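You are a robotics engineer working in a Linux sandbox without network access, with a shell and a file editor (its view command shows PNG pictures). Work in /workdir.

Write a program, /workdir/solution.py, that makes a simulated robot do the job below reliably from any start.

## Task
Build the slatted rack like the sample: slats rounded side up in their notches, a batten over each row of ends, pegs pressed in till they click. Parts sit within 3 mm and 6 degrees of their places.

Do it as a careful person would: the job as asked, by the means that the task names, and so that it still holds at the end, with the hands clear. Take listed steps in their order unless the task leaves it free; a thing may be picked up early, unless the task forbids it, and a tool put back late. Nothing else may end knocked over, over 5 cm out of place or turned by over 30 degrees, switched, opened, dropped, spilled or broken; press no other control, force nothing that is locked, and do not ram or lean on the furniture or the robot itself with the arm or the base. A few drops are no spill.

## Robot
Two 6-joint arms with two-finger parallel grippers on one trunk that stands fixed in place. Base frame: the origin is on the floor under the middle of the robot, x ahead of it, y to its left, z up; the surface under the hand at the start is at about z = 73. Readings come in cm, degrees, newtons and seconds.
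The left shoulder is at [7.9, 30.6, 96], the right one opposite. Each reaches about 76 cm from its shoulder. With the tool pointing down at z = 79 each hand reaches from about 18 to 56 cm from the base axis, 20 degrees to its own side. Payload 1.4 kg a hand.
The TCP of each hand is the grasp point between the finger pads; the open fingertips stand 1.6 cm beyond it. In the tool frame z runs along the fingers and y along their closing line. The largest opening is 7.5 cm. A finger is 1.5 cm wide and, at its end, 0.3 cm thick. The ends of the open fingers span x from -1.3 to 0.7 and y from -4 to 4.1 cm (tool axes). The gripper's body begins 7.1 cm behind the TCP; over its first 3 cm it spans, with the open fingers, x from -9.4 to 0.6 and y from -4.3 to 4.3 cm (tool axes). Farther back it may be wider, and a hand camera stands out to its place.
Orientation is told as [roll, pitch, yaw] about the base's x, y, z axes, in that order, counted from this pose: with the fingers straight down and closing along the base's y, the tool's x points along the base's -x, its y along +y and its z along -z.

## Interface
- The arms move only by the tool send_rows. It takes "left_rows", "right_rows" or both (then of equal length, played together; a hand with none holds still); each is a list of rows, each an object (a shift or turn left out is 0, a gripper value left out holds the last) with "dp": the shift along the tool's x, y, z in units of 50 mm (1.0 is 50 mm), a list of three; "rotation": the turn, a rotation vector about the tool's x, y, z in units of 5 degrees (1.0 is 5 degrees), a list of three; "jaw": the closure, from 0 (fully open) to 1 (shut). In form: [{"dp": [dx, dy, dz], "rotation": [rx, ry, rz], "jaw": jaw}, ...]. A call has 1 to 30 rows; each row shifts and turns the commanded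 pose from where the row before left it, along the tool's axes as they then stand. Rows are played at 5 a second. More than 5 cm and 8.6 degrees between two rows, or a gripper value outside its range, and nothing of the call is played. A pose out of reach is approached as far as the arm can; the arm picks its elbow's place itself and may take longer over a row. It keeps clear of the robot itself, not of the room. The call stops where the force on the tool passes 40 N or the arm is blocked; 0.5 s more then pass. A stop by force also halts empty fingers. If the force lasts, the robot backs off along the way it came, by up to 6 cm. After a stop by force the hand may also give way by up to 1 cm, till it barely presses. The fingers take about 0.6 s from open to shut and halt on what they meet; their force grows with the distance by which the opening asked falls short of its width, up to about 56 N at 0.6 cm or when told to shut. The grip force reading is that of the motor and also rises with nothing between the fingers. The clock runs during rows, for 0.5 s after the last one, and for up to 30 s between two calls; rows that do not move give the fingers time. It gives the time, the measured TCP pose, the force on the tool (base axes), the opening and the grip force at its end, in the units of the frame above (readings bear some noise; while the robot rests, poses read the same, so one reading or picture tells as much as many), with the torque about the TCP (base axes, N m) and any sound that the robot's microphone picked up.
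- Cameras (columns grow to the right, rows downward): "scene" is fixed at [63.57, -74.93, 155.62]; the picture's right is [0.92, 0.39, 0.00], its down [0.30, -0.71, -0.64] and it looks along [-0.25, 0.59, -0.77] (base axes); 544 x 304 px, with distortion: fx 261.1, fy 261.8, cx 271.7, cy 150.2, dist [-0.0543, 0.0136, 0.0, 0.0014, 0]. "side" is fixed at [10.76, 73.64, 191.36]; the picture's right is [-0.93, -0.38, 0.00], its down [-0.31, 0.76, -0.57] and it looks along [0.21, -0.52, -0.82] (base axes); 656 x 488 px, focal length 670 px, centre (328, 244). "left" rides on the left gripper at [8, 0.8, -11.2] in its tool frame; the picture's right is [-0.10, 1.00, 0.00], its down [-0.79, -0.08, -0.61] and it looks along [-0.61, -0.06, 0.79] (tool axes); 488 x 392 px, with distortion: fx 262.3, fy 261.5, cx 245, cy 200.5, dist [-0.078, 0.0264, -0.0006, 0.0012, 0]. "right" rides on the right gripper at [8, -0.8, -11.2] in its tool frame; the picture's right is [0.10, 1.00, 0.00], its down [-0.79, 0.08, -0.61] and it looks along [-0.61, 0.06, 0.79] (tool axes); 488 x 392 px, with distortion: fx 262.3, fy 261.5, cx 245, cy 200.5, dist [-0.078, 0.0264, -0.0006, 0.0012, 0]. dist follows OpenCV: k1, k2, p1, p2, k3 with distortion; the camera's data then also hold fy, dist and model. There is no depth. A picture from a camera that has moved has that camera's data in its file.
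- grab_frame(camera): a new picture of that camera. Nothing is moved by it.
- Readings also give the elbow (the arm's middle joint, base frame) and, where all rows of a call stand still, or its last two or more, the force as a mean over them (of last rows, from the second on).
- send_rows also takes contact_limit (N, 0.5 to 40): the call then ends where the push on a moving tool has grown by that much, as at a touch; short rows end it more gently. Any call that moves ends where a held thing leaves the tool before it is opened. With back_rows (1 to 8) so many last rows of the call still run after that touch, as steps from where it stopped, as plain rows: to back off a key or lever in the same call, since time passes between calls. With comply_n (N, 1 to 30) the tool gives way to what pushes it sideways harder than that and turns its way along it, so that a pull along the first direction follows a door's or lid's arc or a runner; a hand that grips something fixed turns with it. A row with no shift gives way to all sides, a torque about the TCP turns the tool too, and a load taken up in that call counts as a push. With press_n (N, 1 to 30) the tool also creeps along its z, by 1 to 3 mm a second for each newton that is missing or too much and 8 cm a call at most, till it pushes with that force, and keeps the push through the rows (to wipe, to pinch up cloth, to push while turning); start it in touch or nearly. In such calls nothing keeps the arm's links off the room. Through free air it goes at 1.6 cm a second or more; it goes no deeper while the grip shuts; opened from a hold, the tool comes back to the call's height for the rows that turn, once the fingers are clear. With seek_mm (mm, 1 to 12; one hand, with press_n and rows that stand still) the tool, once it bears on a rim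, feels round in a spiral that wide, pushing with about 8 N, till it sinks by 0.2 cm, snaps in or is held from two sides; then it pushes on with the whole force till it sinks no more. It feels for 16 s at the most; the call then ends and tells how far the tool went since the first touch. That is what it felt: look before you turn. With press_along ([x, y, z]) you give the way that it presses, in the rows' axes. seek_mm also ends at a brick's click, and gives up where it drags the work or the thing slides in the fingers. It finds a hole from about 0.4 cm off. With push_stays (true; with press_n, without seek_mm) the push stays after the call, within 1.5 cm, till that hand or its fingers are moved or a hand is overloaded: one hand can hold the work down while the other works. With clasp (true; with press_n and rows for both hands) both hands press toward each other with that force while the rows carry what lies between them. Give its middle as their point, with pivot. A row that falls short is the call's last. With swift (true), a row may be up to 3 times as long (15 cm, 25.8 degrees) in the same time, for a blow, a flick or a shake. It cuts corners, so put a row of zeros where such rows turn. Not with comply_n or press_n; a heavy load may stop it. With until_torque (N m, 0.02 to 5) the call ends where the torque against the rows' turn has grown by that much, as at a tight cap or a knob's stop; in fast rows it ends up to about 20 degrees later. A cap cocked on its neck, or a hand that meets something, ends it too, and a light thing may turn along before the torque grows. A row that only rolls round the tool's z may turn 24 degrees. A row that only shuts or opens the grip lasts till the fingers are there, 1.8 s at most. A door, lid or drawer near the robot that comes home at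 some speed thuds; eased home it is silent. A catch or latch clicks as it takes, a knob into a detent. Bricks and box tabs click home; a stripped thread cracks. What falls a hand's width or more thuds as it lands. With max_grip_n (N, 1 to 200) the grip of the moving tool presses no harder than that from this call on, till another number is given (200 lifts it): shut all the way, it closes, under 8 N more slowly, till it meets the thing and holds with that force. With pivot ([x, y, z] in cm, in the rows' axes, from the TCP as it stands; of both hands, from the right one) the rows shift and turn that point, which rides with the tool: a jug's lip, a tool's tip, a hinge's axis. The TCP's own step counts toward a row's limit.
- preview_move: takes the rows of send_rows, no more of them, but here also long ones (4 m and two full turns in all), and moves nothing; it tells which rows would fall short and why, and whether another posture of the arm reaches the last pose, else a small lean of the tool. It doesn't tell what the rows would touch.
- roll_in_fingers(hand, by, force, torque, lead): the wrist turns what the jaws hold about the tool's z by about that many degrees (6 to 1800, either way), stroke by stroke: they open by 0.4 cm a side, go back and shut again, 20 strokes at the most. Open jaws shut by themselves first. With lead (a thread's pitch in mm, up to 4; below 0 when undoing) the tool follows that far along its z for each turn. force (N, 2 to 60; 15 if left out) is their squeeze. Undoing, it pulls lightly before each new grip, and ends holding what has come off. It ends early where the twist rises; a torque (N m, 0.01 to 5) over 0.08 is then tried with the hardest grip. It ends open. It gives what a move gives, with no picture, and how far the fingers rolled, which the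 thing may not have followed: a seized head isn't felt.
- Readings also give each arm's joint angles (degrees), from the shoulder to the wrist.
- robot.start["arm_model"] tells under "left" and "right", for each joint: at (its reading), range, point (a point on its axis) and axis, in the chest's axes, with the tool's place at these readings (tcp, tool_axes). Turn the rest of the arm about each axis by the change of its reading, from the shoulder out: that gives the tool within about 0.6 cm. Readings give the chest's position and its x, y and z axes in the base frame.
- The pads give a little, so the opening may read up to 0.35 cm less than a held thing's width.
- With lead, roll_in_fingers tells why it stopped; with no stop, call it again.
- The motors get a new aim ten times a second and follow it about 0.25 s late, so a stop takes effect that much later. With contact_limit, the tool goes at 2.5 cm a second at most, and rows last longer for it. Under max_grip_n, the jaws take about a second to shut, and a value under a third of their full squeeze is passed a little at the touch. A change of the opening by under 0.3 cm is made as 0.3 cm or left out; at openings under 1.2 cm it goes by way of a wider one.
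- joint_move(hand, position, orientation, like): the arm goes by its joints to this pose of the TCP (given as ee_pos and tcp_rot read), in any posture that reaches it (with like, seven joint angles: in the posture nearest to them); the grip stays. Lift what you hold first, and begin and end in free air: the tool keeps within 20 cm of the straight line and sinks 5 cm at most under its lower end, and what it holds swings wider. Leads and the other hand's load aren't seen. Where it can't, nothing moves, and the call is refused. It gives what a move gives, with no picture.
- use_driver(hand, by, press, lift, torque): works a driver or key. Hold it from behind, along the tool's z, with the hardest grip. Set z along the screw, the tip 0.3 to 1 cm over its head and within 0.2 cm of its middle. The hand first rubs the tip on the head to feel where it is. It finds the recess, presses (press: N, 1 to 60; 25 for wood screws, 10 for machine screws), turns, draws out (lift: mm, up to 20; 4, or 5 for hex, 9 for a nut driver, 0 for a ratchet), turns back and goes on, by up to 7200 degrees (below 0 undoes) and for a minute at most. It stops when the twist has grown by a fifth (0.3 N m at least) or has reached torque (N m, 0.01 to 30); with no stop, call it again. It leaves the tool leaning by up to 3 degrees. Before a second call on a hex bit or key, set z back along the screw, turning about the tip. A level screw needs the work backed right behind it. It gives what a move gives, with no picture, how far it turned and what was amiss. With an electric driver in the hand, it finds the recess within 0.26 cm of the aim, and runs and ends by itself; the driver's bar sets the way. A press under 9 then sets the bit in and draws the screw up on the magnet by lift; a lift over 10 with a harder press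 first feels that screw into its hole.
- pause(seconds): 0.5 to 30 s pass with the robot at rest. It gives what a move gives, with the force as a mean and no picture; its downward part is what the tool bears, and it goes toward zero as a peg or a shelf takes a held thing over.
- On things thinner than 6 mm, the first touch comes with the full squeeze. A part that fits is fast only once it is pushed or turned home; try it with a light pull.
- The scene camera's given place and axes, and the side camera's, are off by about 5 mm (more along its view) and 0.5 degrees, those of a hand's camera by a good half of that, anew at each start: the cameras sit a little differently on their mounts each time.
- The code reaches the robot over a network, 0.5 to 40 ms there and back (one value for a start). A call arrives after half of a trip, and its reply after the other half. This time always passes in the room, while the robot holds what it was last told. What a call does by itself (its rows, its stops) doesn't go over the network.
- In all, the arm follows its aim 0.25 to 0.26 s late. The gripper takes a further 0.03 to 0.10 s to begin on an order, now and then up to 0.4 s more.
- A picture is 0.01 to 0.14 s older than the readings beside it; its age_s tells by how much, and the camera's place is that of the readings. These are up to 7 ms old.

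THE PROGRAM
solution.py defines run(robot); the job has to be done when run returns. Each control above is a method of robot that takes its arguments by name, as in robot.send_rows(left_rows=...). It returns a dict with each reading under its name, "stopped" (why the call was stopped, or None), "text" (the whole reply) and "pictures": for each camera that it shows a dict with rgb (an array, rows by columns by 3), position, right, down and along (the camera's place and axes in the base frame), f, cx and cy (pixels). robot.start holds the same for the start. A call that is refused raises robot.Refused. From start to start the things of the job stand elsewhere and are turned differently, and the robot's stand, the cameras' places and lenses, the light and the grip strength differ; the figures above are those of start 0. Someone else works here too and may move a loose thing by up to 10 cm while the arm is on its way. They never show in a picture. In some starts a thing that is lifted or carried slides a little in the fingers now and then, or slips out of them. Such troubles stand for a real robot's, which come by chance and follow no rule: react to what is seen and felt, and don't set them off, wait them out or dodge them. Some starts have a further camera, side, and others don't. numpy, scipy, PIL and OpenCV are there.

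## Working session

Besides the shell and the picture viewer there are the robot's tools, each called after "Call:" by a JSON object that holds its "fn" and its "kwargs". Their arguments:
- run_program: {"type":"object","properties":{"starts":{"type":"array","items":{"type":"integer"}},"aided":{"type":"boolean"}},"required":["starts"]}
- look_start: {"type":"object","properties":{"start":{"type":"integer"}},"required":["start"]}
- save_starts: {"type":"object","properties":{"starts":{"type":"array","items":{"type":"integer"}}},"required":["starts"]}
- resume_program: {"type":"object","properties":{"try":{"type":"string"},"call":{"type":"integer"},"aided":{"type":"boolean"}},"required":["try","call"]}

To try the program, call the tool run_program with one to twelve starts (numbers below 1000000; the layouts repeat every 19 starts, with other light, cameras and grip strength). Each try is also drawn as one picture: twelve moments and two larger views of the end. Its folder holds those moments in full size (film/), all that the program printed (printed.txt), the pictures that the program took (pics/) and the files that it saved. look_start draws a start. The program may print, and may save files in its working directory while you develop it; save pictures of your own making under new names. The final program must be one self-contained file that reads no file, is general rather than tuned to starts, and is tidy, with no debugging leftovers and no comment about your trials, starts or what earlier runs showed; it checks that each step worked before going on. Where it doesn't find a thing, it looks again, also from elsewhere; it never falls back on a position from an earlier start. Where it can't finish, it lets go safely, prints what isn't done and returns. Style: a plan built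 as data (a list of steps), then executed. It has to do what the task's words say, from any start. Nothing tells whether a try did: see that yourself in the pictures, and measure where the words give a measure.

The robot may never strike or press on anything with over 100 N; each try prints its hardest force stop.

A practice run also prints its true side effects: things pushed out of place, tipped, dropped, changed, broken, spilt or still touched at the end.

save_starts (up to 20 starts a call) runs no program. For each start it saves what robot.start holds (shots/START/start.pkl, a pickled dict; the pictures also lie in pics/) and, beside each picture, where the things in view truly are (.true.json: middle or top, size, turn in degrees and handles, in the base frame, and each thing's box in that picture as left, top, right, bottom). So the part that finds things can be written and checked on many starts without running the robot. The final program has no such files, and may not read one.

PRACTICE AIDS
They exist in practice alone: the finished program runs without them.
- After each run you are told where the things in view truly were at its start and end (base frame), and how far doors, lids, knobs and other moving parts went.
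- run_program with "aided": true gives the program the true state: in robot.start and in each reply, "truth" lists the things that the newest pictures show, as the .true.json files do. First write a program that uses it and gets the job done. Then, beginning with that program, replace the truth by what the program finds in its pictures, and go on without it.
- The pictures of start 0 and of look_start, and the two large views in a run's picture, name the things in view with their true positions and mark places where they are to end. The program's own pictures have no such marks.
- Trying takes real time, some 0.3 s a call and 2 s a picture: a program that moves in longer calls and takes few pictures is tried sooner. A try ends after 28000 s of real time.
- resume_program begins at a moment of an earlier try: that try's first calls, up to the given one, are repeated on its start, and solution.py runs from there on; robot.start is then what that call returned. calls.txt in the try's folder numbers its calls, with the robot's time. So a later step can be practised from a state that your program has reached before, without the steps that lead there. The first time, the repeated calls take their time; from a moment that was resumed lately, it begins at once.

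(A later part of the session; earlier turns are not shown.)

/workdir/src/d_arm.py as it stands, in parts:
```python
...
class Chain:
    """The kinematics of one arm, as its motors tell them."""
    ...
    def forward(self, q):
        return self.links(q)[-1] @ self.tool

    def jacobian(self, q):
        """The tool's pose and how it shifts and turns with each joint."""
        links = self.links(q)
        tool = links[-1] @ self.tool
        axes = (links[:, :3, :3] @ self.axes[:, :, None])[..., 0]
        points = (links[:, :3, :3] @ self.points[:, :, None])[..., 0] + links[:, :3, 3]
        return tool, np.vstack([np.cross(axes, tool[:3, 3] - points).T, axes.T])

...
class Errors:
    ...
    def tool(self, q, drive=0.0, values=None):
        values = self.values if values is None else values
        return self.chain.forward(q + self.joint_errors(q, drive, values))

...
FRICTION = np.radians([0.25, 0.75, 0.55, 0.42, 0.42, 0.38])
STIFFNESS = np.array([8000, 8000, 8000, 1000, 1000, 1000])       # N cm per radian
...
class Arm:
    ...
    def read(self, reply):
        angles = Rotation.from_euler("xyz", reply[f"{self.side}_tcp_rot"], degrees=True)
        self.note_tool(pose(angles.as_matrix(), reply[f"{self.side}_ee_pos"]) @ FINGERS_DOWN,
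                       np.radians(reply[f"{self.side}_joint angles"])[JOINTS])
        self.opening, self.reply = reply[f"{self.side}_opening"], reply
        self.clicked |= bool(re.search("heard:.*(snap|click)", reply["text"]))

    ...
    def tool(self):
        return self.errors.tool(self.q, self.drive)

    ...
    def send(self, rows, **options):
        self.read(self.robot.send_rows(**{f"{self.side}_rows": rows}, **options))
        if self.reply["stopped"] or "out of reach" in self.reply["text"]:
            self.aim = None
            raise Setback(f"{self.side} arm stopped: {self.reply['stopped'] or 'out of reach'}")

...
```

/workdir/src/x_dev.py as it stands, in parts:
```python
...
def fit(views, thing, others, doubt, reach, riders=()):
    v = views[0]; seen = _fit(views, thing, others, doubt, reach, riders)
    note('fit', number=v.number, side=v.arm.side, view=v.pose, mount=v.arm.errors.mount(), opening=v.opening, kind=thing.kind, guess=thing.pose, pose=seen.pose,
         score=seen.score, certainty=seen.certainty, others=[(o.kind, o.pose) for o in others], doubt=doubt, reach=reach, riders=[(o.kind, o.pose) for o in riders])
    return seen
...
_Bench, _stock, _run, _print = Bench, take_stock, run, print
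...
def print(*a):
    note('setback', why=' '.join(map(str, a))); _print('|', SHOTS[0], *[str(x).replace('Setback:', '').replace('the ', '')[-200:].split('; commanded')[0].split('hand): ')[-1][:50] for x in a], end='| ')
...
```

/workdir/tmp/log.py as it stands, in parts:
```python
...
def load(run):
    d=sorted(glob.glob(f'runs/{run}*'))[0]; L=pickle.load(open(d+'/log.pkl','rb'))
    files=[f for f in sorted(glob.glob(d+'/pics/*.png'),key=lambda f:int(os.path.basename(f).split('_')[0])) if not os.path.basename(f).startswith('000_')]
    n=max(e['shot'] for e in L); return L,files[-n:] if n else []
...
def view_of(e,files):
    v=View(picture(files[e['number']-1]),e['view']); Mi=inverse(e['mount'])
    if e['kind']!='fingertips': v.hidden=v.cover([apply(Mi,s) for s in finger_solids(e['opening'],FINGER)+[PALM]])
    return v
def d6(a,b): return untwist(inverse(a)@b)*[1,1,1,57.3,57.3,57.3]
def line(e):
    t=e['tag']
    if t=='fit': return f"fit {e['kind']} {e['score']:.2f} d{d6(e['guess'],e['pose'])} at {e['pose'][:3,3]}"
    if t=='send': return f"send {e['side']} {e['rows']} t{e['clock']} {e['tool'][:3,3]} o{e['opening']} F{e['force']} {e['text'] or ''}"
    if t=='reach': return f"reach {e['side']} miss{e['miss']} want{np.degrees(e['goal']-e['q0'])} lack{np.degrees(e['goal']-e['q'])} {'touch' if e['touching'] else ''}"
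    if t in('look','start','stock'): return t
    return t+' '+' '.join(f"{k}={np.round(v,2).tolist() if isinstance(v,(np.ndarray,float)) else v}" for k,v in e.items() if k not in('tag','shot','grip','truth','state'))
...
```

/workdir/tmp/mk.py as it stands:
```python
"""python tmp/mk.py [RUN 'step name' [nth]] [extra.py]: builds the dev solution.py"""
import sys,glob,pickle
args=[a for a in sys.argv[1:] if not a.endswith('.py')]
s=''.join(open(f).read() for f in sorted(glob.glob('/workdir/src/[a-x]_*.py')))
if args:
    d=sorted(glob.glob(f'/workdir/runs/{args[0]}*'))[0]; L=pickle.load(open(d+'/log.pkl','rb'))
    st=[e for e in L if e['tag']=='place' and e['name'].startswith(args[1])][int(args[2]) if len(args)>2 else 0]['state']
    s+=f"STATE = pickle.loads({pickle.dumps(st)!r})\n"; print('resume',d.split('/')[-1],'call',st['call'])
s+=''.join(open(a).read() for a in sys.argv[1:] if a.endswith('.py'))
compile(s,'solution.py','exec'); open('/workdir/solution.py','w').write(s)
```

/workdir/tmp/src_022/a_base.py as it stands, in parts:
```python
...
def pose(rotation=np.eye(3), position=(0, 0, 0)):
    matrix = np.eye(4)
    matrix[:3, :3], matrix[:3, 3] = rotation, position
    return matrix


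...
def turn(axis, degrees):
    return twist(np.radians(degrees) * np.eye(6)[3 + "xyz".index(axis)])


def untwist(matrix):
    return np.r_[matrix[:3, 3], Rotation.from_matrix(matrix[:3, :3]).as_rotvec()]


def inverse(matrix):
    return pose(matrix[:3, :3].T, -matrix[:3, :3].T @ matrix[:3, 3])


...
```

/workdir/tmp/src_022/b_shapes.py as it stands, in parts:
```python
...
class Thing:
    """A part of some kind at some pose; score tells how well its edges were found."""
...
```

```bash
cd /workdir && python tmp/log.py 027_start4 list 159 159 send reach setback | cut -c1-220 | sed -n 5,12p;  python tmp/log.py 027_start4 list 168 169 send reach setback seat fetch fit| cut -c1-200 | tail -12; python - <<'E'
exec(open('tmp/log.py').read().split("if __name__")[0])
L,f=load('027_start4')
for n in (115,127,139,125):
    e=[e for e in L if e['tag']=='fit' and e['number']==n][0]; v=view_of(e,f); oth=[Thing(*o) for o in e['others']]
    for ax,a in (('x',0),('x',3),('x',-3),('y',3),('y',-3)):
        g=v.pose@turn(ax,a)@inverse(v.pose)@e['guess']
        s=fit([v],Thing('frame',g),oth,e['doubt'],10)
        print(n,ax,a,round(s.score,2),d6(e['guess'],s.pose))
E
```

```text
159 send right 8 t887.4 [ 46.98 -20.72  78.23] o2.3 F[-0.8, 0.1, 0.4] 
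159 reach right miss[0.14 0.04 0.12] want[-0.14  0.65  0.39 -0.98  0.02 -0.06] lack[-0.24  0.24 -0.13  0.36 -0.04  0.08] touch
159 send right 3 t888.7 [ 46.98 -20.71  78.24] o3.71 F[0.0, -0.7, 0.2] 
159 send right 9 t891.0 [ 47.11 -20.66  82.73] o3.71 F[0.1, 0.0, -1.0] 
159 reach right miss[0.15 0.05 0.  ] want[-0.19 -4.57 -3.57  8.18  0.    0.  ] lack[-0.16  0.03 -0.07  0.47  0.03 -0.02] touch
159 send right 17 t895.1 [52.03 -8.17 90.02] o3.71 F[-2.0, -0.8, -0.4] 
159 setback why=Setback: the right arm is held back
159 send right 18 t900.1 [ 27.86 -35.82 100.31] o3.71 F[1.9, -0.2, 1.8] 
168 send right 21 t940.8 [ 59.39 -53.8   79.56] o3.08 F[1.2, 0.4, 0.3] 
168 reach right miss[ 0.07 -0.1   0.02] want[ -35.03   19.46   -1.2   -22.89   37.59 -114.16] lack[ 0.31 -0.48  1.1  -0.48  0.18 -0.02] 
169 fit peg 0.52 d[ 0.65  0.97 -0.01 -0.   -2.71 -2.58] at [ 60.31 -55.21  74.25]
169 setback why=Setback: the right arm does not reach
169 send right 5 t942.4 [ 59.14 -53.83  82.31] o3.08 F[4.2, -0.4, -1.6] 
169 reach right miss[-0.21  0.01 -0.29] want[ 0.19 -1.99 -2.77  4.81 -0.   -0.  ] lack[ 0.09 -0.67  0.82 -0.95  0.   -0.21] touch
169 send right 21 t947.2 [ 27.92 -36.02 100.1 ] o3.08 F[1.9, -0.6, 0.5] 
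169 reach right miss[-0.06 -0.02  0.1 ] want[ -2.09 -79.52  74.6   13.44 -38.07  90.66] lack[ 0.26 -0.05  0.25 -0.36 -0.05 -0.04] 
169 send left 2 t948.2 [ 27.82  36.06 100.02] o0.0 F[-1.5, -0.7, -1.2] 
169 reach left miss[-0.18  0.06  0.02] want[ 0.02  0.6  -0.61  0.07 -0.78 -0.09] lack[ 0.33  0.15 -0.14 -0.22 -0.02  0.03] 
169 send right 3 t949.3 [ 26.17 -39.89  99.99] o0.0 F[1.5, -0.7, 0.8] 
169 reach right miss[ 0.19  0.1  -0.01] want[-10.81  -1.05   1.25  -0.35  -0.05  -1.11] lack[-0.11 -0.36  0.32 -0.05  0.11 -0.22] 
115 x 0 0.1 [-0.26 -0.   -0.48 -0.1  -1.59 -0.47]
115 x 3 0.09 [-1.07  0.05 -0.47 -0.38 -0.99 -0.3 ]
115 x -3 0.3 [ 1.29  0.87  1.31  1.2  -1.49  0.1 ]
115 y 3 0.05 [-0.49  1.22  0.57  2.55 -1.79 -0.17]
115 y -3 0.08 [ 0.51 -1.67  0.23  4.81  0.91 -3.71]
127 x 0 0.12 [ 0.14  0.12 -0.06  0.69 -2.02 -0.73]
127 x 3 0.11 [-0.72  0.33 -0.06 -0.88 -0.97 -0.71]
127 x -3 0.15 [ 2.01  0.45  0.15 -1.27 -0.76 -0.83]
127 y 3 0.04 [-0.69  1.87  0.12  4.34  0.91  2.63]
127 y -3 0.11 [-0.02 -0.63  0.97 -0.76 -4.16 -0.39]
139 x 0 0.21 [ 1.09  0.12 -0.61 -2.37  0.54 -0.83]
139 x 3 0.09 [-0.93 -0.   -0.78 -1.97  0.81 -0.99]
139 x -3 0.31 [ 0.8   0.68  0.88  0.58 -0.61 -0.09]
139 y 3 0.07 [-0.59  1.56 -0.81  3.93  0.83  1.16]
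139 y -3 0.19 [ 0.93 -1.15  0.27 -0.52 -0.36 -0.34]
125 x 0 0.56 [ 0.09  0.33  0.12 -0.12  0.7   0.05]
125 x 3 0.07 [-1.04 -0.18 -1.41 -3.84  0.83  0.14]
125 x -3 0.14 [ 0.83  0.39  0.19 -0.5  -0.27  0.34]
125 y 3 0.25 [ 0.16  0.51 -0.2   0.43  0.9   0.23]
125 y -3 0.07 [ 0.24 -1.52 -0.56 -1.01  0.82 -0.11]
```

```bash
cd /workdir && python - <<'E'
exec(open('tmp/log.py').read().split("if __name__")[0])
L,f=load('027_start4')
for n in (115,127,139):
    e=[e for e in L if e['tag']=='fit' and e['number']==n][0]; v=view_of(e,f); oth=[Thing(*o) for o in e['others']]
    for ax,a in (('x',-4),('x',-5),('x',-6)):
        m=v.pose@turn(ax,a)@inverse(v.pose); g=m@e['guess']
        s=fit([v],Thing('frame',g),[Thing(o.kind,m@o.pose) for o in oth],e['doubt'],10)
        print(n,ax,a,round(s.score,2),d6(v.pose,e['guess']@inverse(s.pose)@v.pose))
for e in L:
    if e['shot'] in (114,115,124,126,138) and e['tag'] in ('send','reach'): print(e['shot'],line(e)[:200], np.degrees(e['q']))
E
```

```text
115 x -4 0.52 [-0.19 -1.19  0.08  1.6  -0.34 -0.29]
115 x -5 0.35 [-0.11 -1.12  0.1   1.74 -0.44 -0.33]
115 x -6 0.26 [ 0.21 -1.5  -0.35  1.97 -0.55 -0.25]
127 x -4 0.43 [-0.25 -1.33  0.17  2.56 -0.18 -0.42]
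127 x -5 0.36 [-0.25 -1.35  0.16  2.51 -0.19 -0.44]
127 x -6 0.36 [-0.22 -1.32  0.17  2.58 -0.23 -0.44]
139 x -4 0.42 [-0.24 -0.91  0.09  0.84 -0.17 -0.3 ]
139 x -5 0.26 [-0.01 -1.21 -0.33  1.36 -0.12 -0.1 ]
139 x -6 0.21 [ 0.52 -1.41 -0.66  1.79 -0.54 -0.3 ]
114 send right 12 t621.4 [ 54.51 -21.67  78.08] o0.0 F[-1.2, 0.5, 1.3]  [10.66 50.63 77.92 28.64 92.69 10.63]
114 reach right miss[0.1  0.16 0.12] want[-0.3   3.51  0.88 -4.52 -0.06  0.05] lack[ 0.18 -0.13  0.54 -0.39  0.39 -0.21]  [10.66 50.63 77.92 28.64 92.69 10.63]
114 send right 5 t622.9 [ 54.52 -21.72  78.06] o0.0 F[2.2, -0.1, -0.3]  [10.69 50.5  78.25 28.26 92.84 10.65]
114 reach right miss[0.11 0.11 0.09] want[ 0.18 -0.13  0.54 -0.39  0.39 -0.21] lack[ 0.15 -0.    0.21 -0.01  0.24 -0.23]  [10.69 50.5  78.25 28.26 92.84 10.65]
114 send right 3 t624.0 [ 54.24 -21.9   77.75] o0.0 F[1.0, 0.8, 0.4]  [10.79 50.54 78.87 28.09 93.22 10.59]
114 reach right miss[-0.17 -0.08 -0.21] want[ 0.15 -0.    0.21 -0.01  0.24 -0.23] lack[ 0.05 -0.04 -0.4   0.16 -0.14 -0.17]  [10.79 50.54 78.87 28.09 93.22 10.59]
114 send right 3 t625.1 [ 54.26 -21.89  77.95] o0.0 F[-2.6, -0.6, -0.2]  [10.93 50.54 78.36 28.78 93.06 10.55]
114 reach right miss[-0.15 -0.07 -0.02] want[ 0.05 -0.04 -0.4   0.16 -0.14 -0.17] lack[-0.09 -0.04  0.11 -0.53  0.02 -0.13]  [10.93 50.54 78.36 28.78 93.06 10.55]
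114 send right 14 t628.5 [ 57.2  -21.92  78.23] o0.0 F[-4.5, -0.3, 0.3]  [ 9.83 56.49 66.3  34.16 92.33  9.67]
114 reach right miss[-0.01 -0.02  0.28] want[ -0.72   6.41 -12.27   5.31  -0.19  -0.73] lack[ 0.38  0.45 -0.22 -0.08  0.54  0.15]  [ 9.83 56.49 66.3  34.16 92.33  9.67]
114 send right 7 t630.4 [ 56.5  -22.09  79.89] o0.0 F[-2.6, -0.7, -1.8]  [10.29 53.72 67.55 36.17 92.82  9.85]
114 reach right miss[-0.06 -0.21 -0.56] want[ 0.52 -3.28  0.93  2.53  0.59  0.29] lack[ 0.06 -0.51 -0.31  0.51  0.1   0.1 ]  [10.29 53.72 67.55 36.17 92.82  9.85]
114 send right 8 t632.7 [49.64 -9.56 89.45] o0.0 F[-3.0, -1.3, 0.0]  [25.45 62.17 29.04 79.43 89.9  10.4 ]
114 reach right miss[1.06 0.51 0.18] want[ 14.9    9.04 -38.91  46.21  -3.02   0.56] lack[-0.26  0.59 -0.4   2.96 -0.1   0.01]  [25.45 62.17 29.04 79.43 89.9  10.4 ]
115 send right 17 t636.9 [ 28.13 -36.11 100.09] o0.0 F[1.0, 0.2, 1.3]  [-12.17   0.12 100.18  76.47  89.33 -13.37]
115 reach right miss[ 0.14 -0.11  0.1 ] want[-37.4  -61.67  70.53  -2.48  -0.75 -23.66] lack[ 0.29  0.04  0.26  0.17 -0.1   0.18]  [-12.17   0.12 100.18  76.47  89.33 -13.37]
115 send left 2 t637.8 [27.71 35.8  99.96] o0.0 F[-1.1, -1.0, -0.8]  [-14.22  -0.27 101.14  79.26  88.4  -12.01]
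115 reach left miss[-0.3  -0.2  -0.03] want[-0.43  1.21 -0.9   0.63 -0.08 -0.63] lack[-0.14  0.81 -0.86  0.15  0.05 -0.34]  [-14.22  -0.27 101.14  79.26  88.4  -12.01]
115 send right 3 t639.0 [ 25.91 -39.97 100.11] o0.0 F[1.6, -0.1, 0.3]  [-23.06  -0.78 101.17  77.1   89.35 -14.36]
115 reach right miss[-0.07  0.02  0.11] want[-10.78  -0.96   1.26   0.18  -0.1   -0.88] lack[ 0.11 -0.06  0.27 -0.45 -0.12  0.11]  [-23.06  -0.78 101.17  77.1   89.35 -14.36]
124 send right 13 t676.2 [ 56.41 -21.89  77.93] o0.0 F[0.3, -0.1, 1.0]  [10.22 54.83 70.26 31.89 93.09 10.03]
124 reach right miss[ 0.01 -0.01 -0.02] want[-0.35  2.52  1.33 -3.93  0.23 -0.  ] lack[ 0.23  0.23 -0.54  0.59  0.06 -0.03]  [10.22 54.83 70.26 31.89 93.09 10.03]
124 send right 12 t679.1 [ 59.43 -21.9   78.15] o0.0 F[-4.6, 0.2, 0.4]  [ 9.62 63.77 52.15 41.61 92.76  9.52]
124 reach right miss[-0.15  0.07  0.22] want[ -0.44   9.03 -17.71   8.84  -0.16  -0.66] lack[ 0.16  0.09  0.4  -0.89  0.18 -0.15]  [ 9.62 63.77 52.15 41.61 92.76  9.52]
124 send right 8 t681.3 [ 58.82 -22.09  79.92] o0.0 F[-2.0, -0.5, -0.8]  [ 9.96 60.59 54.25 42.83 92.95  9.56]
124 reach right miss[-0.12 -0.14 -0.51] want[ 0.29 -3.73  2.05  1.3   0.22 -0.03] lack[-0.05 -0.55 -0.05  0.09  0.03 -0.07]  [ 9.96 60.59 54.25 42.83 92.95  9.56]
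124 send right 9 t683.7 [48.9  -9.86 88.64] o0.0 F[-4.5, -2.0, -2.4]  [25.47 62.12 31.24 79.61 89.89 10.58]
124 reach right miss[ 0.3   0.23 -0.62] want[ 15.2    2.2  -25.68  39.59  -3.15   0.84] lack[-0.31  0.68 -2.67  2.8  -0.1  -0.18]  [25.47 62.12 31.24 79.61 89.89 10.58]
126 send right 15 t690.8 [ 58.59 -21.92  77.82] o0.0 F[0.8, 0.4, 1.4]  [10.41 51.83 78.81 16.56 94.85  9.31]
126 reach right miss[-0.   -0.04 -0.08] want[-0.03  1.92  2.63 -5.35 -0.09 -0.35] lack[ 0.26 -0.11  0.05 -0.01  0.06 -0.13]  [10.41 51.83 78.81 16.56 94.85  9.31]
126 send right 10 t693.3 [ 61.04 -22.06  77.67] o0.0 F[-3.5, -0.3, 0.1]  [ 9.81 57.58 67.92 21.78 94.6   8.82]
126 reach right miss[-0.13 -0.12 -0.22] want[ -0.29   5.67 -11.2    5.35  -0.21  -0.62] lack[ 0.31 -0.08 -0.31  0.13  0.03 -0.12]  [ 9.81 57.58 67.92 21.78 94.6   8.82]
126 send right 8 t695.5 [ 60.59 -22.13  80.32] o0.0 F[-0.1, 0.8, -0.2]  [10.25 53.95 68.53 24.72 94.79  8.76]
126 reach right miss[ 0.08 -0.2  -0.08] want[ 0.44 -3.95  1.1   2.62  0.1  -0.01] lack[-0.   -0.32  0.48 -0.32 -0.08  0.05]  [10.25 53.95 68.53 24.72 94.79  8.76]
126 send right 9 t697.9 [49.68 -9.61 89.32] o0.0 F[-5.7, -2.1, -1.4]  [25.33 61.98 29.72 78.9  89.64  9.98]
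126 reach right miss[1.06 0.45 0.05] want[ 14.94   9.07 -40.41  57.91  -5.     1.46] lack[-0.13  1.04 -1.59  3.73  0.15  0.24]  [25.33 61.98 29.72 78.9  89.64  9.98]
138 send right 13 t764.0 [ 60.12 -22.12  77.75] o0.0 F[0.3, -0.3, 0.0]  [ 9.84 55.09 72.68 19.28 94.46  8.98]
138 reach right miss[-0.05 -0.12  0.01] want[-0.49  2.62  1.18 -4.28 -0.06 -0.4 ] lack[ 0.36  0.18 -0.33  0.16  0.12 -0.08]  [ 9.84 55.09 72.68 19.28 94.46  8.98]
138 send right 5 t765.5 [ 61.26 -22.1   77.59] o0.0 F[-2.9, -0.9, 0.5]  [ 9.68 58.07 67.19 21.9  94.46  8.86]
138 reach right miss[-0.12 -0.08 -0.15] want[ 0.11  3.05 -5.94  2.86 -0.   -0.3 ] lack[ 0.27  0.07 -0.45  0.24 -0.   -0.17]  [ 9.68 58.07 67.19 21.9  94.46  8.86]
138 send right 8 t767.6 [ 60.63 -22.1   79.94] o0.0 F[1.0, -0.2, -1.0]  [10.24 54.54 68.25 24.6  94.65  8.76]
138 reach right miss[-0.1  -0.09 -0.3 ] want[ 0.4  -3.82  1.02  2.68  0.07 -0.06] lack[-0.16 -0.3  -0.04 -0.02 -0.12  0.04]  [10.24 54.54 68.25 24.6  94.65  8.76]
138 send right 9 t770.0 [49.02 -9.84 88.27] o0.0 F[0.6, 0.9, -1.3]  [25.47 63.16 30.08 79.94 89.93 10.38]
138 reach right miss[ 0.4   0.27 -0.99] want[ 14.9    8.37 -39.91  57.93  -4.86   1.48] lack[-0.33 -0.24 -1.75  2.59 -0.14 -0.14]  [25.47 63.16 30.08 79.94 89.93 10.38]
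```

```bash
cd /workdir && python - <<'E'
exec(open('tmp/log.py').read().split("if __name__")[0])
D=[];R=[]
for s in range(1,13):
    L,f=load(f'027_start{s}'); last={}
    for e in L:
        if e['tag']=='send': last[e['side']]=e
        if e['tag']=='look' and e['side'] in last: D.append((s,e['shot'],np.degrees(e['q']-last[e['side']]['q']),np.degrees(e['q'])))
        if e['tag']=='reach' and not e['touching']: R.append((s,e['shot'],np.degrees(e['goal']-e['q']),np.degrees(e['goal']),np.degrees(e['goal']-e['q0'])))
m=np.array([abs(d[2]).max() for d in D]); print(len(m),np.percentile(m,[50,90,95,99]))
for d in sorted(D,key=lambda d:-abs(d[2]).max())[:14]: print(d)
print()
for d in sorted(R,key=lambda d:-abs(d[2]).max())[:25]: print(d[:4])
G=np.array([r[3] for r in R]); print(G.min(0),G.max(0))
E
```

```text
1849 [0.13 0.31 0.4  0.73]
(5, 120, array([ 0.05,  1.69, -3.35,  1.17, -0.  ,  0.02]), array([34.98, 68.79, 16.06, 88.  , 93.06, 19.92]))
(4, 111, array([-0.01, -0.9 ,  1.8 , -0.91,  0.07, -0.06]), array([25.22, 63.43, 27.5 , 78.44, 89.14, 10.08]))
(8, 101, array([-0.  ,  0.52, -1.06,  0.58, -0.11,  0.03]), array([  8.51,  70.3 ,  38.87,  71.66,  70.89, -83.88]))
(3, 117, array([-0.01, -0.45,  0.94, -0.58,  0.12,  0.05]), array([  2.4 ,  65.14,  42.04,  59.24,  53.98, -70.5 ]))
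(3, 118, array([ 0.03, -0.43,  0.9 , -0.58,  0.09,  0.08]), array([  2.4 ,  64.82,  42.97,  58.82,  53.47, -70.46]))
(8, 151, array([ 0.07, -0.41,  0.9 , -0.58, -0.01, -0.05]), array([ 27.12,  60.81,  50.04,  47.71, 102.56,  26.68]))
(1, 12, array([ 0.01, -0.47,  0.87, -0.44, -0.05, -0.03]), array([ 14.26,  58.6 ,  34.2 ,  81.26,  86.84, -19.98]))
(1, 53, array([ 0.02, -0.45,  0.86, -0.54, -0.05, -0.05]), array([ 35.47,  68.09,  32.12,  57.66, 103.06,  39.64]))
(4, 115, array([ 0.07, -0.33,  0.86, -0.31,  0.08,  0.07]), array([25.52, 61.84, 29.91, 79.12, 89.98, 10.48]))
(8, 102, array([ 0.03,  0.46, -0.86,  0.45, -0.04,  0.04]), array([  8.27,  70.02,  39.32,  71.17,  70.8 , -83.85]))
(1, 51, array([ 0.04, -0.46,  0.84, -0.45, -0.  , -0.01]), array([ 36.02,  68.12,  43.1 ,  48.23, 104.52,  39.28]))
(1, 147, array([-0.05, -0.37,  0.84, -0.49, -0.  , -0.04]), array([11.63, 66.49, 43.43, 31.11, 85.74, -9.6 ]))
(8, 172, array([ 0.03, -0.38,  0.84, -0.51, -0.04, -0.09]), array([ 26.97,  61.47,  49.68,  48.14, 102.94,  27.13]))
(1, 146, array([-0.06, -0.36,  0.79, -0.45,  0.02, -0.01]), array([11.41, 65.3 , 40.35, 35.6 , 85.61, -9.83]))

(4, 110, array([-0.08, -0.47,  0.79,  4.09,  0.72,  0.11]), array([25.15, 63.86, 26.49, 83.44, 89.79, 10.25]))
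(4, 126, array([-0.13,  1.04, -1.59,  3.73,  0.15,  0.24]), array([25.2 , 63.03, 28.13, 82.63, 89.79, 10.22]))
(5, 119, array([-0.21, -1.4 ,  3.56, -2.1 , -0.11,  0.32]), array([34.72, 65.71, 22.97, 84.73, 92.95, 20.22]))
(5, 156, array([-0.12, -2.24,  3.28, -1.82,  0.21, -0.55]), array([  9.1 ,  62.69,  44.38,  46.6 ,  62.99, -38.21]))
(4, 114, array([-0.26,  0.59, -0.4 ,  2.96, -0.1 ,  0.01]), array([25.19, 62.77, 28.64, 82.38, 89.8 , 10.42]))
(4, 124, array([-0.31,  0.68, -2.67,  2.8 , -0.1 , -0.18]), array([25.16, 62.8 , 28.58, 82.41, 89.8 , 10.4 ]))
(5, 73, array([-0.35, -0.86,  2.74, -1.74, -0.14, -0.38]), array([-4.36, 70.08, 37.47, 51.41, 88.28, -1.88]))
(5, 157, array([ 0.04, -0.47,  2.62, -1.54,  0.27, -0.37]), array([  8.81,  64.08,  46.99,  42.75,  61.91, -38.02]))
(4, 138, array([-0.33, -0.24, -1.75,  2.59, -0.14, -0.14]), array([25.13, 62.92, 28.34, 82.53, 89.79, 10.24]))
(3, 103, array([-0.23, -1.63,  2.5 , -1.44, -0.16,  0.27]), array([39.27, 60.83, 32.43, 78.46, 92.74, 15.94]))
(1, 134, array([ 0.03,  1.34, -2.36,  2.16, -0.45, -0.27]), array([  3.54,  65.57,  42.95,  42.47,  44.87, -52.82]))
(1, 196, array([ 0.76, -0.29,  2.12, -0.51,  1.6 ,  1.26]), array([37.84,  7.83, 91.67, 78.97, 88.67, 28.37]))
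(2, 186, array([-0.3 ,  1.02, -2.07,  0.99, -0.  , -0.1 ]), array([43.94, 28.17, 66.3 , 64.85, 94.27, 17.62]))
(4, 167, array([-0.18,  1.1 , -1.91,  2.03, -0.02,  0.21]), array([25.28, 62.47, 29.22, 82.1 , 89.8 , 10.37]))
(3, 116, array([-0.09,  0.7 , -2.02,  1.34,  0.3 ,  0.2 ]), array([  2.3 ,  65.15,  42.1 ,  59.03,  53.58, -70.45]))
(5, 153, array([-0.14,  0.89, -1.79,  1.6 , -0.36,  0.42]), array([ 54.29,  62.64,  68.17,  69.4 , 125.6 , -55.17]))
(12, 11, array([-0.03,  0.77, -1.68,  1.15, -0.01,  0.19]), array([ 13.43,  53.51,  44.45,  79.1 ,  86.25, -22.75]))
(1, 195, array([ 0.26, -0.42,  1.67, -0.43,  1.21, -0.05]), array([25.09, 21.73, 77.68, 67.35, 91.72, 15.31]))
(11, 49, array([-0.17, -0.55,  1.56, -1.55,  0.33, -0.17]), array([ 41.2 ,  60.24,  58.66,  34.49, 114.89,  38.49]))
(3, 94, array([-0.02, -1.15,  1.55, -0.95,  0.1 ,  0.07]), array([ 14.86,  68.61,  41.29,  64.53,  70.3 , -76.23]))
(4, 152, array([-0.22, -0.17, -0.12,  1.51, -0.01,  0.05]), array([25.09, 62.  , 30.13, 81.66, 89.78, 10.06]))
(2, 166, array([-0.01,  0.94, -1.51,  0.49,  0.04,  0.08]), array([42.67, 28.02, 66.57, 66.29, 95.26, 13.17]))
(4, 136, array([ 0.64, -0.51,  1.51, -1.02,  0.01,  0.64]), array([ 29.1 ,  71.96,  43.78,  27.27, 106.65,  23.72]))
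(5, 163, array([ 0.28,  1.44, -1.5 ,  0.15, -0.06, -0.13]), array([-24.15,  -0.48, 100.76,  81.5 ,  90.73,  -9.64]))
(5, 159, array([ 0.77,  1.47, -1.49, -0.1 , -0.16,  0.06]), array([-13.09,   0.52,  99.76,  81.49,  90.73,  -8.58]))
[ -66.33  -14.93   22.97  -43.31   31.08 -107.64] [ 54.29  86.13 155.3   84.75 128.91 108.14]
```

```bash
cd /workdir && python - <<'E'
exec(open('tmp/log.py').read().split("if __name__")[0])
for s in range(1,13):
    L,f=load(f'027_start{s}'); e=[e for e in L if e['tag']=='stock'][0]
    print(s,'table %.2f'%e['table'],[np.degrees(v[:6]).round(1) for v in e['errors']])
E
```

```text
1 table 73.10 [array([-0.2, -0.1, -0.3,  1.6,  1.3, -0.8]), array([ 0. , -0.8, -0.1,  0.6, -1.4,  2.5])]
2 table 73.49 [array([ 0.4, -0.9,  0.2,  4.2, -1.9, -0.6]), array([-0.9, -0.8, -0.3,  5.6, -0.9, -5. ])]
3 table 73.07 [array([-0. , -1.8,  0.4,  0. ,  0.5,  2.1]), array([ 0.1, -1.2,  0.6,  0.2, -0.1,  3. ])]
4 table 73.27 [array([-0.9, -0.7, -0.5,  3.4,  0.8,  0.4]), array([ 1.5, -1.2, -0.2,  0.6,  1.6, -0.5])]
5 table 72.93 [array([-0.2, -0.9, -0.1, -0.4, -0.2, -1.7]), array([ 0.3, -1.1,  0.1, -1.5, -0.7, -4.2])]
6 table 73.07 [array([-1. , -0.2, -0.5,  1.8, -0.4,  1.3]), array([ 0.9, -1.8,  0.4, -1.5,  0.7,  0.9])]
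7 table 73.16 [array([ 0.8, -1.2,  0.5,  0.2, -0.8,  3.2]), array([-0.6, -1.4,  0.4,  3.2,  2.2,  0.6])]
8 table 72.69 [array([-1. , -1.6,  1. , -3.4, -0.6,  1. ]), array([ 0.7, -0.7,  0. , -4.2,  0.5, -0.4])]
9 table 73.11 [array([-0.8, -1.2,  0.6,  1.5, -1. ,  0.4]), array([ 0.3, -1.9,  0.7,  0.2, -1. , -1.1])]
10 table 72.99 [array([ 1.3, -1. ,  0.8, -1.4,  0.8, -1.6]), array([-0.7, -1.2,  0.2,  0.8, -0.2,  0.6])]
11 table 72.90 [array([ 0.6, -0.6, -0. , -1.4, -1.6, -1.4]), array([-0.6, -0.5,  0.1,  0.5,  1.1, -2.8])]
12 table 72.95 [array([ 1.4, -0.8,  0.2, -2. ,  1.9,  2.3]), array([-0.8,  0.2, -0.4,  0.7, -0. , -2.9])]
```

```bash
cd /workdir && python - <<'E'
exec(open('tmp/log.py').read().split("if __name__")[0])
for s in (1,3,5,8):
    L,f=load(f'027_start{s}'); on=False; print('=====',s)
    tips=[]
    for e in L:
        if e['tag']=='place' and 'peg' in e['name']: on=True
        if not on or (s==1 and e['shot']>158) or (s==8 and e['shot']>143)or (s==5 and e['shot']>178): continue
        if e['tag']=='tip': tips.append(e); continue
        if e['tag'] in('place','fetch','seat','tilt','home','setback','relay','press'):
            if tips: print('   tips',[(round(float(t['at'][2]),1),round(t['F'][2])) for t in tips]); tips=[]
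            print(e['shot'],line(e)[:170])
E
```

```text
===== 1
119 place name=set_peg far right peg
120 fetch side=right cost=0.29 along=0.45 lean=-39
122 setback why=Setback: the peg is not where it was
130 place name=set_peg far right peg
131 fetch side=right cost=0.27 along=0.45 lean=-39
133 tilt tilt=-2.7 dz=0.1 at=[30.45, -29.83, 73.86]
134 seat strength=18.88 flip=180 yaw=68.12 q=[3.78, 69.42, 46.97, 34.4, 44.98, -52.53]
   tips [(-1.0, 0), (-1.3, 2), (-1.9, 3), (-2.0, 8), (-2.9, 8), (-3.3, 13), (-2.8, -1)]
137 home clicked=True error=[0.02, -0.04, -0.07] tool=[-0.02, 0.04, 0.07]
138 place name=set_peg far left peg
139 relay side=right costs=[np.float64(110.2), np.float64(7.2), np.float64(7.2), np.float64(7.2), np.float64(7.2), np.float64(7.2), np.float64(7.2)] lean=30 flip=180 to=[36.0
141 tilt tilt=14.25 dz=0.08 at=[63.44, -26.97, 73.99]
142 fetch side=left cost=0.22 along=0.45 lean=-39
144 tilt tilt=7.03 dz=0.39 at=[35.73, 1.71, 73.83]
145 seat strength=13.14 flip=180 yaw=-20.9 q=[11.64, 70.13, 42.73, 28.03, 85.84, -9.75]
   tips [(-0.7, 0), (-1.0, 2), (-1.2, 6), (-1.8, 4), (-2.1, 10)]
148 setback why=Setback: left arm stopped: stopped in row 3 (left hand): the arm was blocked; the commanded pose is now the measured one
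156 place name=press_peg far left peg
156 press strength=11.84 side=left cost=6.4 yaw=0 lean=42
157 setback why=Setback: left arm stopped: stopped in row 3 (left hand): the arm was blocked (hand on something outside); the commanded pose is now the measured one
===== 3
111 place name=set_peg far right peg
112 fetch side=right cost=0.22 along=0.45 lean=-39
114 tilt tilt=8.38 dz=0.53 at=[26.1, -47.65, 74.12]
115 seat strength=23.18 flip=180 yaw=74.77 q=[2.31, 67.53, 44.62, 53.91, 53.41, -70.34]
   tips [(-0.9, 1), (-1.0, 2), (-1.1, 4), (-1.3, 5), (-2.0, 7), (-2.2, 13), (-2.3, 15), (-2.4, 19), (-3.5, 20), (-2.8, 1)]
118 home clicked=True error=[-0.03, -0.08, -0.2] tool=[-0.17, 0.08, 0.1]
119 place name=set_peg far left peg
120 fetch side=right cost=3.56 along=0.45 lean=-30
122 tilt tilt=5.69 dz=-0.02 at=[39.89, -28.91, 74.09]
123 setback why=Setback: the peg lies badly in the fingers
123 setback why=Setback: the right arm does not reach
123 setback why=Setback: the right arm does not reach
123 setback why=Setback: the right arm does not reach
123 setback why=Setback: the right arm does not reach
123 setback why=Setback: the right arm does not reach
123 setback why=Setback: the right arm does not reach
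===== 5
141 place name=set_peg far right peg
142 fetch side=right cost=8.65 along=-0.45 lean=30
144 tilt tilt=-1.31 dz=0.19 at=[40.59, -45.63, 73.7]
145 seat strength=22.54 flip=0 yaw=-103.95 q=[-4.76, 86.08, 34.32, 45.02, 31.33, 108.59]
   tips [(-1.1, 0), (-1.5, 2), (-1.8, 4), (-2.1, 6), (-2.5, 10), (-3.3, 12), (-2.8, 1)]
148 home clicked=True error=[0.0, 0.05, -0.05] tool=[0.02, 0.05, 0.04]
149 place name=set_peg far left peg
150 relay side=right costs=[103.0, np.float64(4.2), np.float64(3.3), np.float64(3.3), np.float64(4.9), np.float64(7.3), np.float64(8.1)] lean=10 flip=0 to=[40.0, 6.0, 73.89] 
152 tilt tilt=8.15 dz=0.35 at=[35.84, -18.44, 73.67]
153 fetch side=left cost=0.29 along=0.45 lean=-39
155 tilt tilt=7.86 dz=0.4 at=[40.24, 5.65, 73.78]
156 seat strength=21.27 flip=180 yaw=-58.68 q=[8.99, 66.66, 48.19, 38.87, 62.94, -38.33]
   tips [(-1.0, 5), (-1.1, 4), (-1.2, 4), (-1.8, 4), (-2.1, 11), (-2.2, 14)]
159 setback why=Setback: left arm stopped: stopped in row 1 (left hand): the arm was blocked; the commanded pose is now the measured one
167 place name=press_peg far left peg
167 press strength=21.77 side=left cost=4.96 yaw=-15 lean=28
169 place name=set_peg near right peg
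170 fetch side=right cost=5.0 along=-0.45 lean=30
172 tilt tilt=7.11 dz=0.18 at=[42.72, -40.43, 73.86]
173 seat strength=20.65 flip=0 yaw=-74.72 q=[-3.85, 65.98, 68.79, 65.31, 46.28, 64.31]
   tips [(-0.7, 2), (-0.8, 2), (-1.0, 4), (-1.6, 6), (-1.9, 9), (-2.5, 10), (-3.0, 15), (-2.5, 0)]
175 home clicked=True error=[0.27, -0.02, -0.05] tool=[-0.16, -0.02, 0.22]
176 place name=set_peg near left peg
177 setback why=Setback: the peg is out of reach
===== 8
115 place name=set_peg far right peg
116 fetch side=right cost=0.23 along=0.45 lean=-39
118 tilt tilt=8.1 dz=0.29 at=[32.29, -55.24, 73.59]
119 seat strength=24.98 flip=180 yaw=76.34 q=[-4.06, 65.46, 49.42, 61.17, 52.59, -80.34]
   tips [(-0.7, 0), (-1.0, 2), (-1.4, 3), (-1.8, 6), (-2.1, 9), (-2.2, 14), (-3.2, 14), (-2.9, 0)]
121 home clicked=True error=[-0.1, 0.02, -0.09] tool=[-0.13, -0.02, -0.02]
122 place name=set_peg far left peg
123 fetch side=right cost=0.23 along=0.45 lean=-39
123 setback why=Setback: right arm stopped: out of reach
131 place name=set_peg far left peg
132 fetch side=right cost=0.23 along=0.45 lean=-39
132 setback why=Setback: right arm stopped: out of reach
140 place name=press_peg far left peg
140 press strength=23.23 side=left cost=4.8 yaw=0 lean=28
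142 setback why=Setback: the far left peg did not click
```

```bash
cd /workdir && python - <<'E'
exec(open('tmp/log.py').read().split("if __name__")[0])
for s,shots in ((1,(148,157)),(5,(159,168)),(3,(118,))):
    L,f=load(f'027_start{s}'); st=L[0]['start']; print('=====',s)
    ch={k:Chain(st['arm_model'][k],pose(np.eye(3),st['chest position'])) for k in('left','right')}
    for sh in shots:
        es=[e for e in L if e['tag']=='send' and e['shot']==sh]
        if s==3: es=[e for e in L if e['tag']=='send' and e['shot']==117][-16:]
        n=0
        for e in es[:26]:
            c=ch[e['side']]
            lag=np.degrees(e['aim']-e['q']) if e['aim'] is not None else None
            d=c.forward(e['aim'])[:3,3]-c.forward(e['q'])[:3,3] if lag is not None else None
            if lag is None or abs(lag).max()>2.5: print(sh,e['rows'],'t',e['clock'],'q',np.degrees(e['q']).round(1),'lag',lag if lag is None else lag.round(1),d if d is None else d.round(1),e['force'],[t[:40] for t in e['text']])
            if lag is None: break
E
```

```text
===== 1
148 3 t 927.8 q [11.6 68.4 42.9 29.4 85.5 -9.6] lag [-0.3  1.7 -2.8  1.8 -0.2 -0.2] [ 0.2  0.3 -0.3] [-5.3, 1.4, 0.6] []
148 3 t 930.1 q [11.6 68.9 42.5 29.1 85.5 -9.7] lag [-0.   2.  -0.5  2.6  0.2  0.2] [-1.3  0.4 -2.3] [3.4, -0.1, 5.3] []
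148 3 t 932.0 q [11.6 69.  42.7 29.  85.5 -9.6] lag [-0.1  2.7  0.3  4.   0.2  0.1] [-2.4  0.6 -3.8] [-2.6, -0.5, 4.6] []
148 1 t 932.7 q [11.6 68.9 42.9 28.7 85.4 -9.6] lag [-0.1  2.8  0.   4.2  0.2  0.1] [-2.4  0.6 -3.7] [1.6, 0.0, 5.9] []
148 3 t 933.9 q [11.6 69.  43.3 28.4 85.4 -9.6] lag [-0.   3.5  0.9  5.3  0.4  0.1] [-3.5  0.8 -5.1] [0.0, 0.1, 5.7] []
148 1 t 934.6 q [11.6 69.1 43.8 27.8 85.3 -9.7] lag [-0.   3.4  0.4  5.9  0.4  0.2] [-3.5  0.8 -4.8] [-3.6, 0.6, 3.9] []
148 3 t 935.7 q [11.6 69.2 43.8 27.7 85.5 -9.5] lag [-0.1  4.8  2.1  7.1  0.4  0.1] [-5.3  1.3 -7.3] [2.8, -0.8, 7.4] []
148 3 t 936.9 q [11.7 69.3 44.1 27.5 85.4 -9.6] lag [-0.1  4.8  1.8  7.3  0.4  0.2] [-5.2  1.3 -7.1] [-0.1, -0.1, 9.5] []
148 3 t 938.0 q [11.6 69.6 43.6 28.  85.4 -9.6] lag [-0.   5.9  3.3  8.4  0.6  0.3] [-7.   1.6 -9.1] [-3.1, -0.1, 10.5] []
148 3 t 939.7 q [11.6 69.  44.2 26.9 85.3 -9.6] lag None None [-1.5, -0.1, 2.9] ['stops so far: 1', 'stopped in row 3 (left hand): the arm wa']
157 3 t 998.5 q [14.  64.6 52.4 19.  96.7  3.6] lag [ 0.1  2.7  1.2  3.8 -0.5  0.1] [-2.8  0.4 -4.5] [-0.2, 0.7, 5.1] ['stops so far: 1']
157 1 t 999.3 q [13.9 64.5 52.6 18.8 96.6  3.6] lag [ 0.2  2.8  1.   4.1 -0.5  0.1] [-2.8  0.4 -4.4] [2.0, 0.0, 4.5] ['stops so far: 1']
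157 3 t 1000.4 q [14.  64.5 52.8 18.6 96.6  3.7] lag [ 0.1  3.8  1.4  5.8 -0.8  0.1] [-4.   0.7 -6. ] [0.0, -0.3, 6.9] ['stops so far: 1']
157 1 t 1001.2 q [14.  64.5 52.8 18.5 96.6  3.8] lag [ 0.   3.8  1.3  5.8 -0.8  0. ] [-3.9  0.7 -6. ] [-2.0, 0.1, 8.0] ['stops so far: 1']
157 3 t 1002.3 q [14.  64.6 52.8 18.4 96.5  3.7] lag [ 0.1  5.1  2.4  8.1 -0.9  0.3] [-5.9  1.  -8.2] [1.2, 0.4, 9.2] ['stops so far: 1']
157 3 t 1003.9 q [13.9 64.5 53.  16.4 96.5  4. ] lag None None [0.8, 0.3, 0.4] ['stops so far: 2', 'stopped in row 3 (left hand): the arm wa']
===== 5
159 8 t 927.9 q [  8.6  66.1  46.9  40.7  61.6 -38.1] lag [-0.6 -0.4  2.9 -1.7  0.6  0.3] [-0.4  0.8 -1.1] [2.0, 0.2, 3.7] []
159 3 t 930.0 q [  8.6  66.3  46.7  41.1  61.7 -38. ] lag [-0.5  1.4  2.6  1.7  1.8  0.1] [-2.1  1.3 -3.1] [-0.6, -0.3, 3.5] []
159 1 t 930.7 q [  8.6  66.3  46.6  41.2  61.7 -38.1] lag [-0.5  1.4  2.6  1.6  1.9  0.2] [-2.1  1.3 -3.1] [-0.7, -0.5, 4.2] []
159 2 t 932.0 q [  8.7  67.1  46.4  40.9  62.  -38.2] lag [-0.5  1.6  3.1  3.1  2.2  0.1] [-2.9  1.6 -3.6] [1.1, 0.4, 4.3] []
159 3 t 933.1 q [  8.7  67.5  45.8  41.3  62.  -38.2] lag [-0.5  3.3  4.1  3.5  3.2 -0.1] [-4.2  2.1 -5.7] [-2.2, 0.0, 8.1] []
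159 3 t 934.3 q [  8.7  67.5  46.1  41.   62.  -38.3] lag [-0.5  3.2  3.8  3.8  3.2  0. ] [-4.2  2.  -5.6] [1.9, 0.5, 11.4] []
159 3 t 935.4 q [  8.8  67.8  45.7  41.5  62.1 -38.3] lag [-0.6  4.5  4.7  4.6  4.  -0.1] [-5.4  2.5 -7.2] [-0.6, 0.0, 12.5] []
159 1 t 936.2 q [  8.6  67.8  45.6  41.6  62.1 -38.4] lag [-0.4  4.5  4.8  4.5  4.  -0. ] [-5.5  2.4 -7.2] [-1.4, 0.8, 13.7] []
159 3 t 937.3 q [  8.7  68.9  43.5  43.5  62.1 -38.5] lag [-0.5  4.9  7.   4.2  4.9 -0.1] [-6.7  2.9 -8.5] [-2.9, 0.4, 15.0] []
159 1 t 938.6 q [  8.7  68.8  44.2  41.9  61.4 -38.4] lag None None [2.1, -0.6, 0.3] ['stops so far: 1', 'stopped in row 1 (left hand): the arm wa']
168 3 t 991.2 q [14.8 70.5 36.  46.1 91.3  5.4] lag [0.2 2.5 0.7 2.5 0.  0. ] [-2.1  0.4 -3.1] [0.1, 0.3, 6.2] ['stops so far: 1']
168 1 t 991.9 q [14.8 70.4 36.2 45.9 91.4  5.3] lag [ 0.1  2.7  0.5  2.7 -0.1  0.1] [-2.1  0.4 -3.2] [3.7, -0.7, 6.5] ['stops so far: 1']
168 2 t 993.0 q [14.8 70.4 36.5 45.8 91.4  5.4] lag [ 0.1  3.2  1.5  3.1 -0.1  0. ] [-2.9  0.7 -4.2] [-2.2, 0.4, 9.3] ['stops so far: 1']
168 3 t 994.1 q [14.9 70.  37.4 45.1 91.5  5.4] lag [ 0.1  4.8  1.6  4.7 -0.2  0. ] [-4.2  1.  -5.9] [1.9, 0.1, 11.3] ['stops so far: 1']
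168 1 t 994.9 q [14.8 69.9 37.6 45.  91.4  5.3] lag [ 0.2  4.9  1.4  4.8 -0.   0.1] [-4.2  0.9 -5.9] [-0.1, -0.5, 10.5] ['stops so far: 1']
168 3 t 996.0 q [14.8 70.1 37.5 45.1 91.5  5.3] lag [ 0.1  5.4  3.2  5.4 -0.1 -0. ] [-5.5  1.3 -7.2] [-1.7, 0.3, 11.6] ['stops so far: 1']
168 1 t 996.8 q [14.8 70.1 37.9 44.8 91.5  5.3] lag [ 0.1  5.4  2.8  5.7 -0.2  0. ] [-5.5  1.3 -7. ] [-1.0, 0.9, 12.5] ['stops so far: 1']
168 3 t 997.9 q [14.9 70.4 37.7 45.  91.6  5.2] lag [ 0.1  6.6  4.   6.3 -0.2  0. ] [-6.9  1.7 -8.6] [-5.2, 1.3, 13.9] ['heard: snap', 'stops so far: 1']
168 2 t 998.9 q [14.9 70.2 38.1 44.7 91.6  5.2] lag [ 0.1  6.8  3.6  6.6 -0.2  0. ] [-6.9  1.7 -8.6] [-0.6, 0.8, 16.5] ['stops so far: 1']
168 3 t 1000.0 q [14.9 70.3 37.8 44.8 91.6  5.3] lag [ 0.1  3.7  2.5  3.3 -0.1  0.1] [-3.7  0.8 -5.1] [1.1, 0.0, 15.7] ['stops so far: 1']
168 3 t 1001.2 q [14.8 70.2 38.  44.5 91.5  5.2] lag [ 0.2  3.8  2.3  3.6 -0.   0.1] [-3.8  0.8 -5.2] [-2.6, 0.5, 11.8] ['stops so far: 1']
168 3 t 1002.4 q [14.9 70.4 37.5 44.8 91.6  5.2] lag [ 0.1  3.6  2.8  3.3 -0.2  0.1] [-3.8  0.9 -5.3] [3.3, -0.6, 10.5] ['stops so far: 1']
168 1 t 1003.1 q [14.9 70.4 37.5 44.7 91.6  5.2] lag [ 0.1  3.6  2.7  3.4 -0.2  0.1] [-3.8  0.9 -5.2] [-1.9, 2.1, 10.6] ['stops so far: 1']
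===== 3
```

```bash
cd /workdir && cat > tmp/p1.py <<'E'
ROUNDS = 1
def bear_down(arm, enough):
    q0 = arm.q; J = arm.chain.jacobian(q0)[1]
    def aim_for(force):
        bend = -force * J[2] / STIFFNESS
        return q0 + arm.lead.mean(0) + np.tanh(bend / FRICTION) * FRICTION + bend
    def rows_for(aims):
        poses = [arm.chain.forward(a) for a in [arm.aim, *aims]]
        steps = [untwist(inverse(a) @ b) for a, b in zip(poses, poses[1:])]
        return [{"dp": list(s[:3] / 5), "rotation": list(np.degrees(s[3:]) / 5)} for s in steps]
    for f0, f1 in ((0, 4), (4, 8), (8, 12), (12, 15), (15, 18), (18, 21), (21, 24), (24, 12), (12, 0)):
        aims = [aim_for(f) for f in np.linspace(f0, f1, 5)[1:]]
        down = list(-arm.tool[2, :3])
        try: arm.send(rows_for(aims), **OPT(f1, down))
        finally:
            r = arm.reply
            _print(f1, np.round(arm.tool[:3, 3], 2), np.degrees(aims[-1] - arm.q).round(1), r[arm.side + '_ft_force'], [l for l in r['text'].split('\n') if not l.startswith(('left_', 'right_', 'chest', 'clock', 'stops'))])
        arm.aim = aims[-1]
OPT = lambda f, down: dict(comply_n=30)
E
python tmp/mk.py 027_start1 "press_peg far left peg" 0 tmp/p1.py
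```

```text
resume 027_start1 call 560
```

Call:
{"fn": "resume_program", "kwargs": {"try": "027_start1", "call": 560, "aided": true}}

```text
start 1: the program ran to its end; ended at 1036 s after 39 calls; force stops 0; side effects: none; picture: runs/029_start1/film.png
truly, at the start (base frame, cm): notched rack frame middle [58.3, 1.2, 74.5], turned -96.0 degrees; wide green slat middle [61.5, 27.9, 73.6], turned -89.0 degrees; narrow pale slat middle [56.1, 41.3, 73.6], turned -95.0 degrees; narrow pale slat middle [57.0, 37.0, 73.6], turned -86.0 degrees; narrow pale slat middle [58.3, 32.3, 73.6], turned -90.0 degrees; wide green slat middle [57.4, -31.2, 73.6], turned -92.0 degrees; narrow pale slat middle [59.1, 22.6, 73.6], turned -92.0 degrees; narrow pale slat middle [55.8, -20.5, 73.6], turned -95.0 degrees; narrow pale slat middle [59.3, -44.2, 73.6], turned 89.0 degrees; wide green slat middle [56.7, -38.2, 73.6], turned -83.0 degrees; dark batten middle [35.0, 10.0, 73.5], turned -89.0 degrees; dark batten middle [42.0, 1.2, 73.5], turned -94.0 degrees; wooden peg middle [31.5, -30.7, 73.9], turned -76.0 degrees; wooden peg middle [43.6, -37.2, 73.9], turned 29.0 degrees; wooden peg middle [44.0, -43.4, 73.7], turned -90.0 degrees; wooden peg middle [62.7, -26.7, 73.7], turned -161.0 degrees
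truly, at the end (base frame, cm): notched rack frame middle [58.3, 1.2, 74.5], turned -96.0 degrees; wide green slat middle [59.7, 14.5, 75.4], turned -96.0 degrees; narrow pale slat middle [59.4, 11.2, 75.4], turned -96.0 degrees; narrow pale slat middle [59.0, 7.9, 75.4], turned -96.0 degrees; narrow pale slat middle [58.7, 4.5, 75.4], turned -96.0 degrees; wide green slat middle [58.4, 1.3, 75.4], turned -96.0 degrees; narrow pale slat middle [58.0, -2.1, 75.4], turned -96.0 degrees; narrow pale slat middle [57.7, -5.4, 75.4], turned -96.0 degrees; narrow pale slat middle [57.3, -8.7, 75.4], turned 84.0 degrees; wide green slat middle [57.0, -12.1, 75.4], turned -96.0 degrees; dark batten middle [49.6, 1.9, 76.6], turned -96.0 degrees; dark batten middle [66.9, 0.3, 76.6], turned -96.0 degrees; wooden peg middle [65.2, -15.8, 76.4], turned -95.0 degrees; wooden peg middle [43.6, -37.2, 73.9], turned 29.0 degrees; wooden peg middle [44.0, -43.4, 73.7], turned -90.0 degrees; wooden peg middle [68.5, 16.6, 77.4], turned 145.0 degrees
[stock 8: 2+13] 4 [67.6  15.9  80.93] [-0.1  2.3  1.7  3.6 -0.4 -0. ] [-3.6, 0.6, 4.3] ["left joints allow a turn about the tool's z of: [120.0, -110.0]"]
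8 [67.53 15.88 80.78] [-0.2  3.9  3.   6.4 -0.7 -0. ] [0.5, -0.4, 8.7] ["left joints allow a turn about the tool's z of: [120.0, -110.0]"]
12 [68.09 15.8  81.21] [-0.2  5.8  3.9 11.2 -1.2  0.1] [-0.2, 0.2, 0.8] ["left joints allow a turn about the tool's z of: [120.0, -110.0]", 'stopped in row 4 (left hand): the arm was blocked (hand on something outside); the commanded pose is now the measured one']
| 9  arm was blocked (hand on something outside)| | 9 Not done: press_peg (far left peg), set_peg (near |
```

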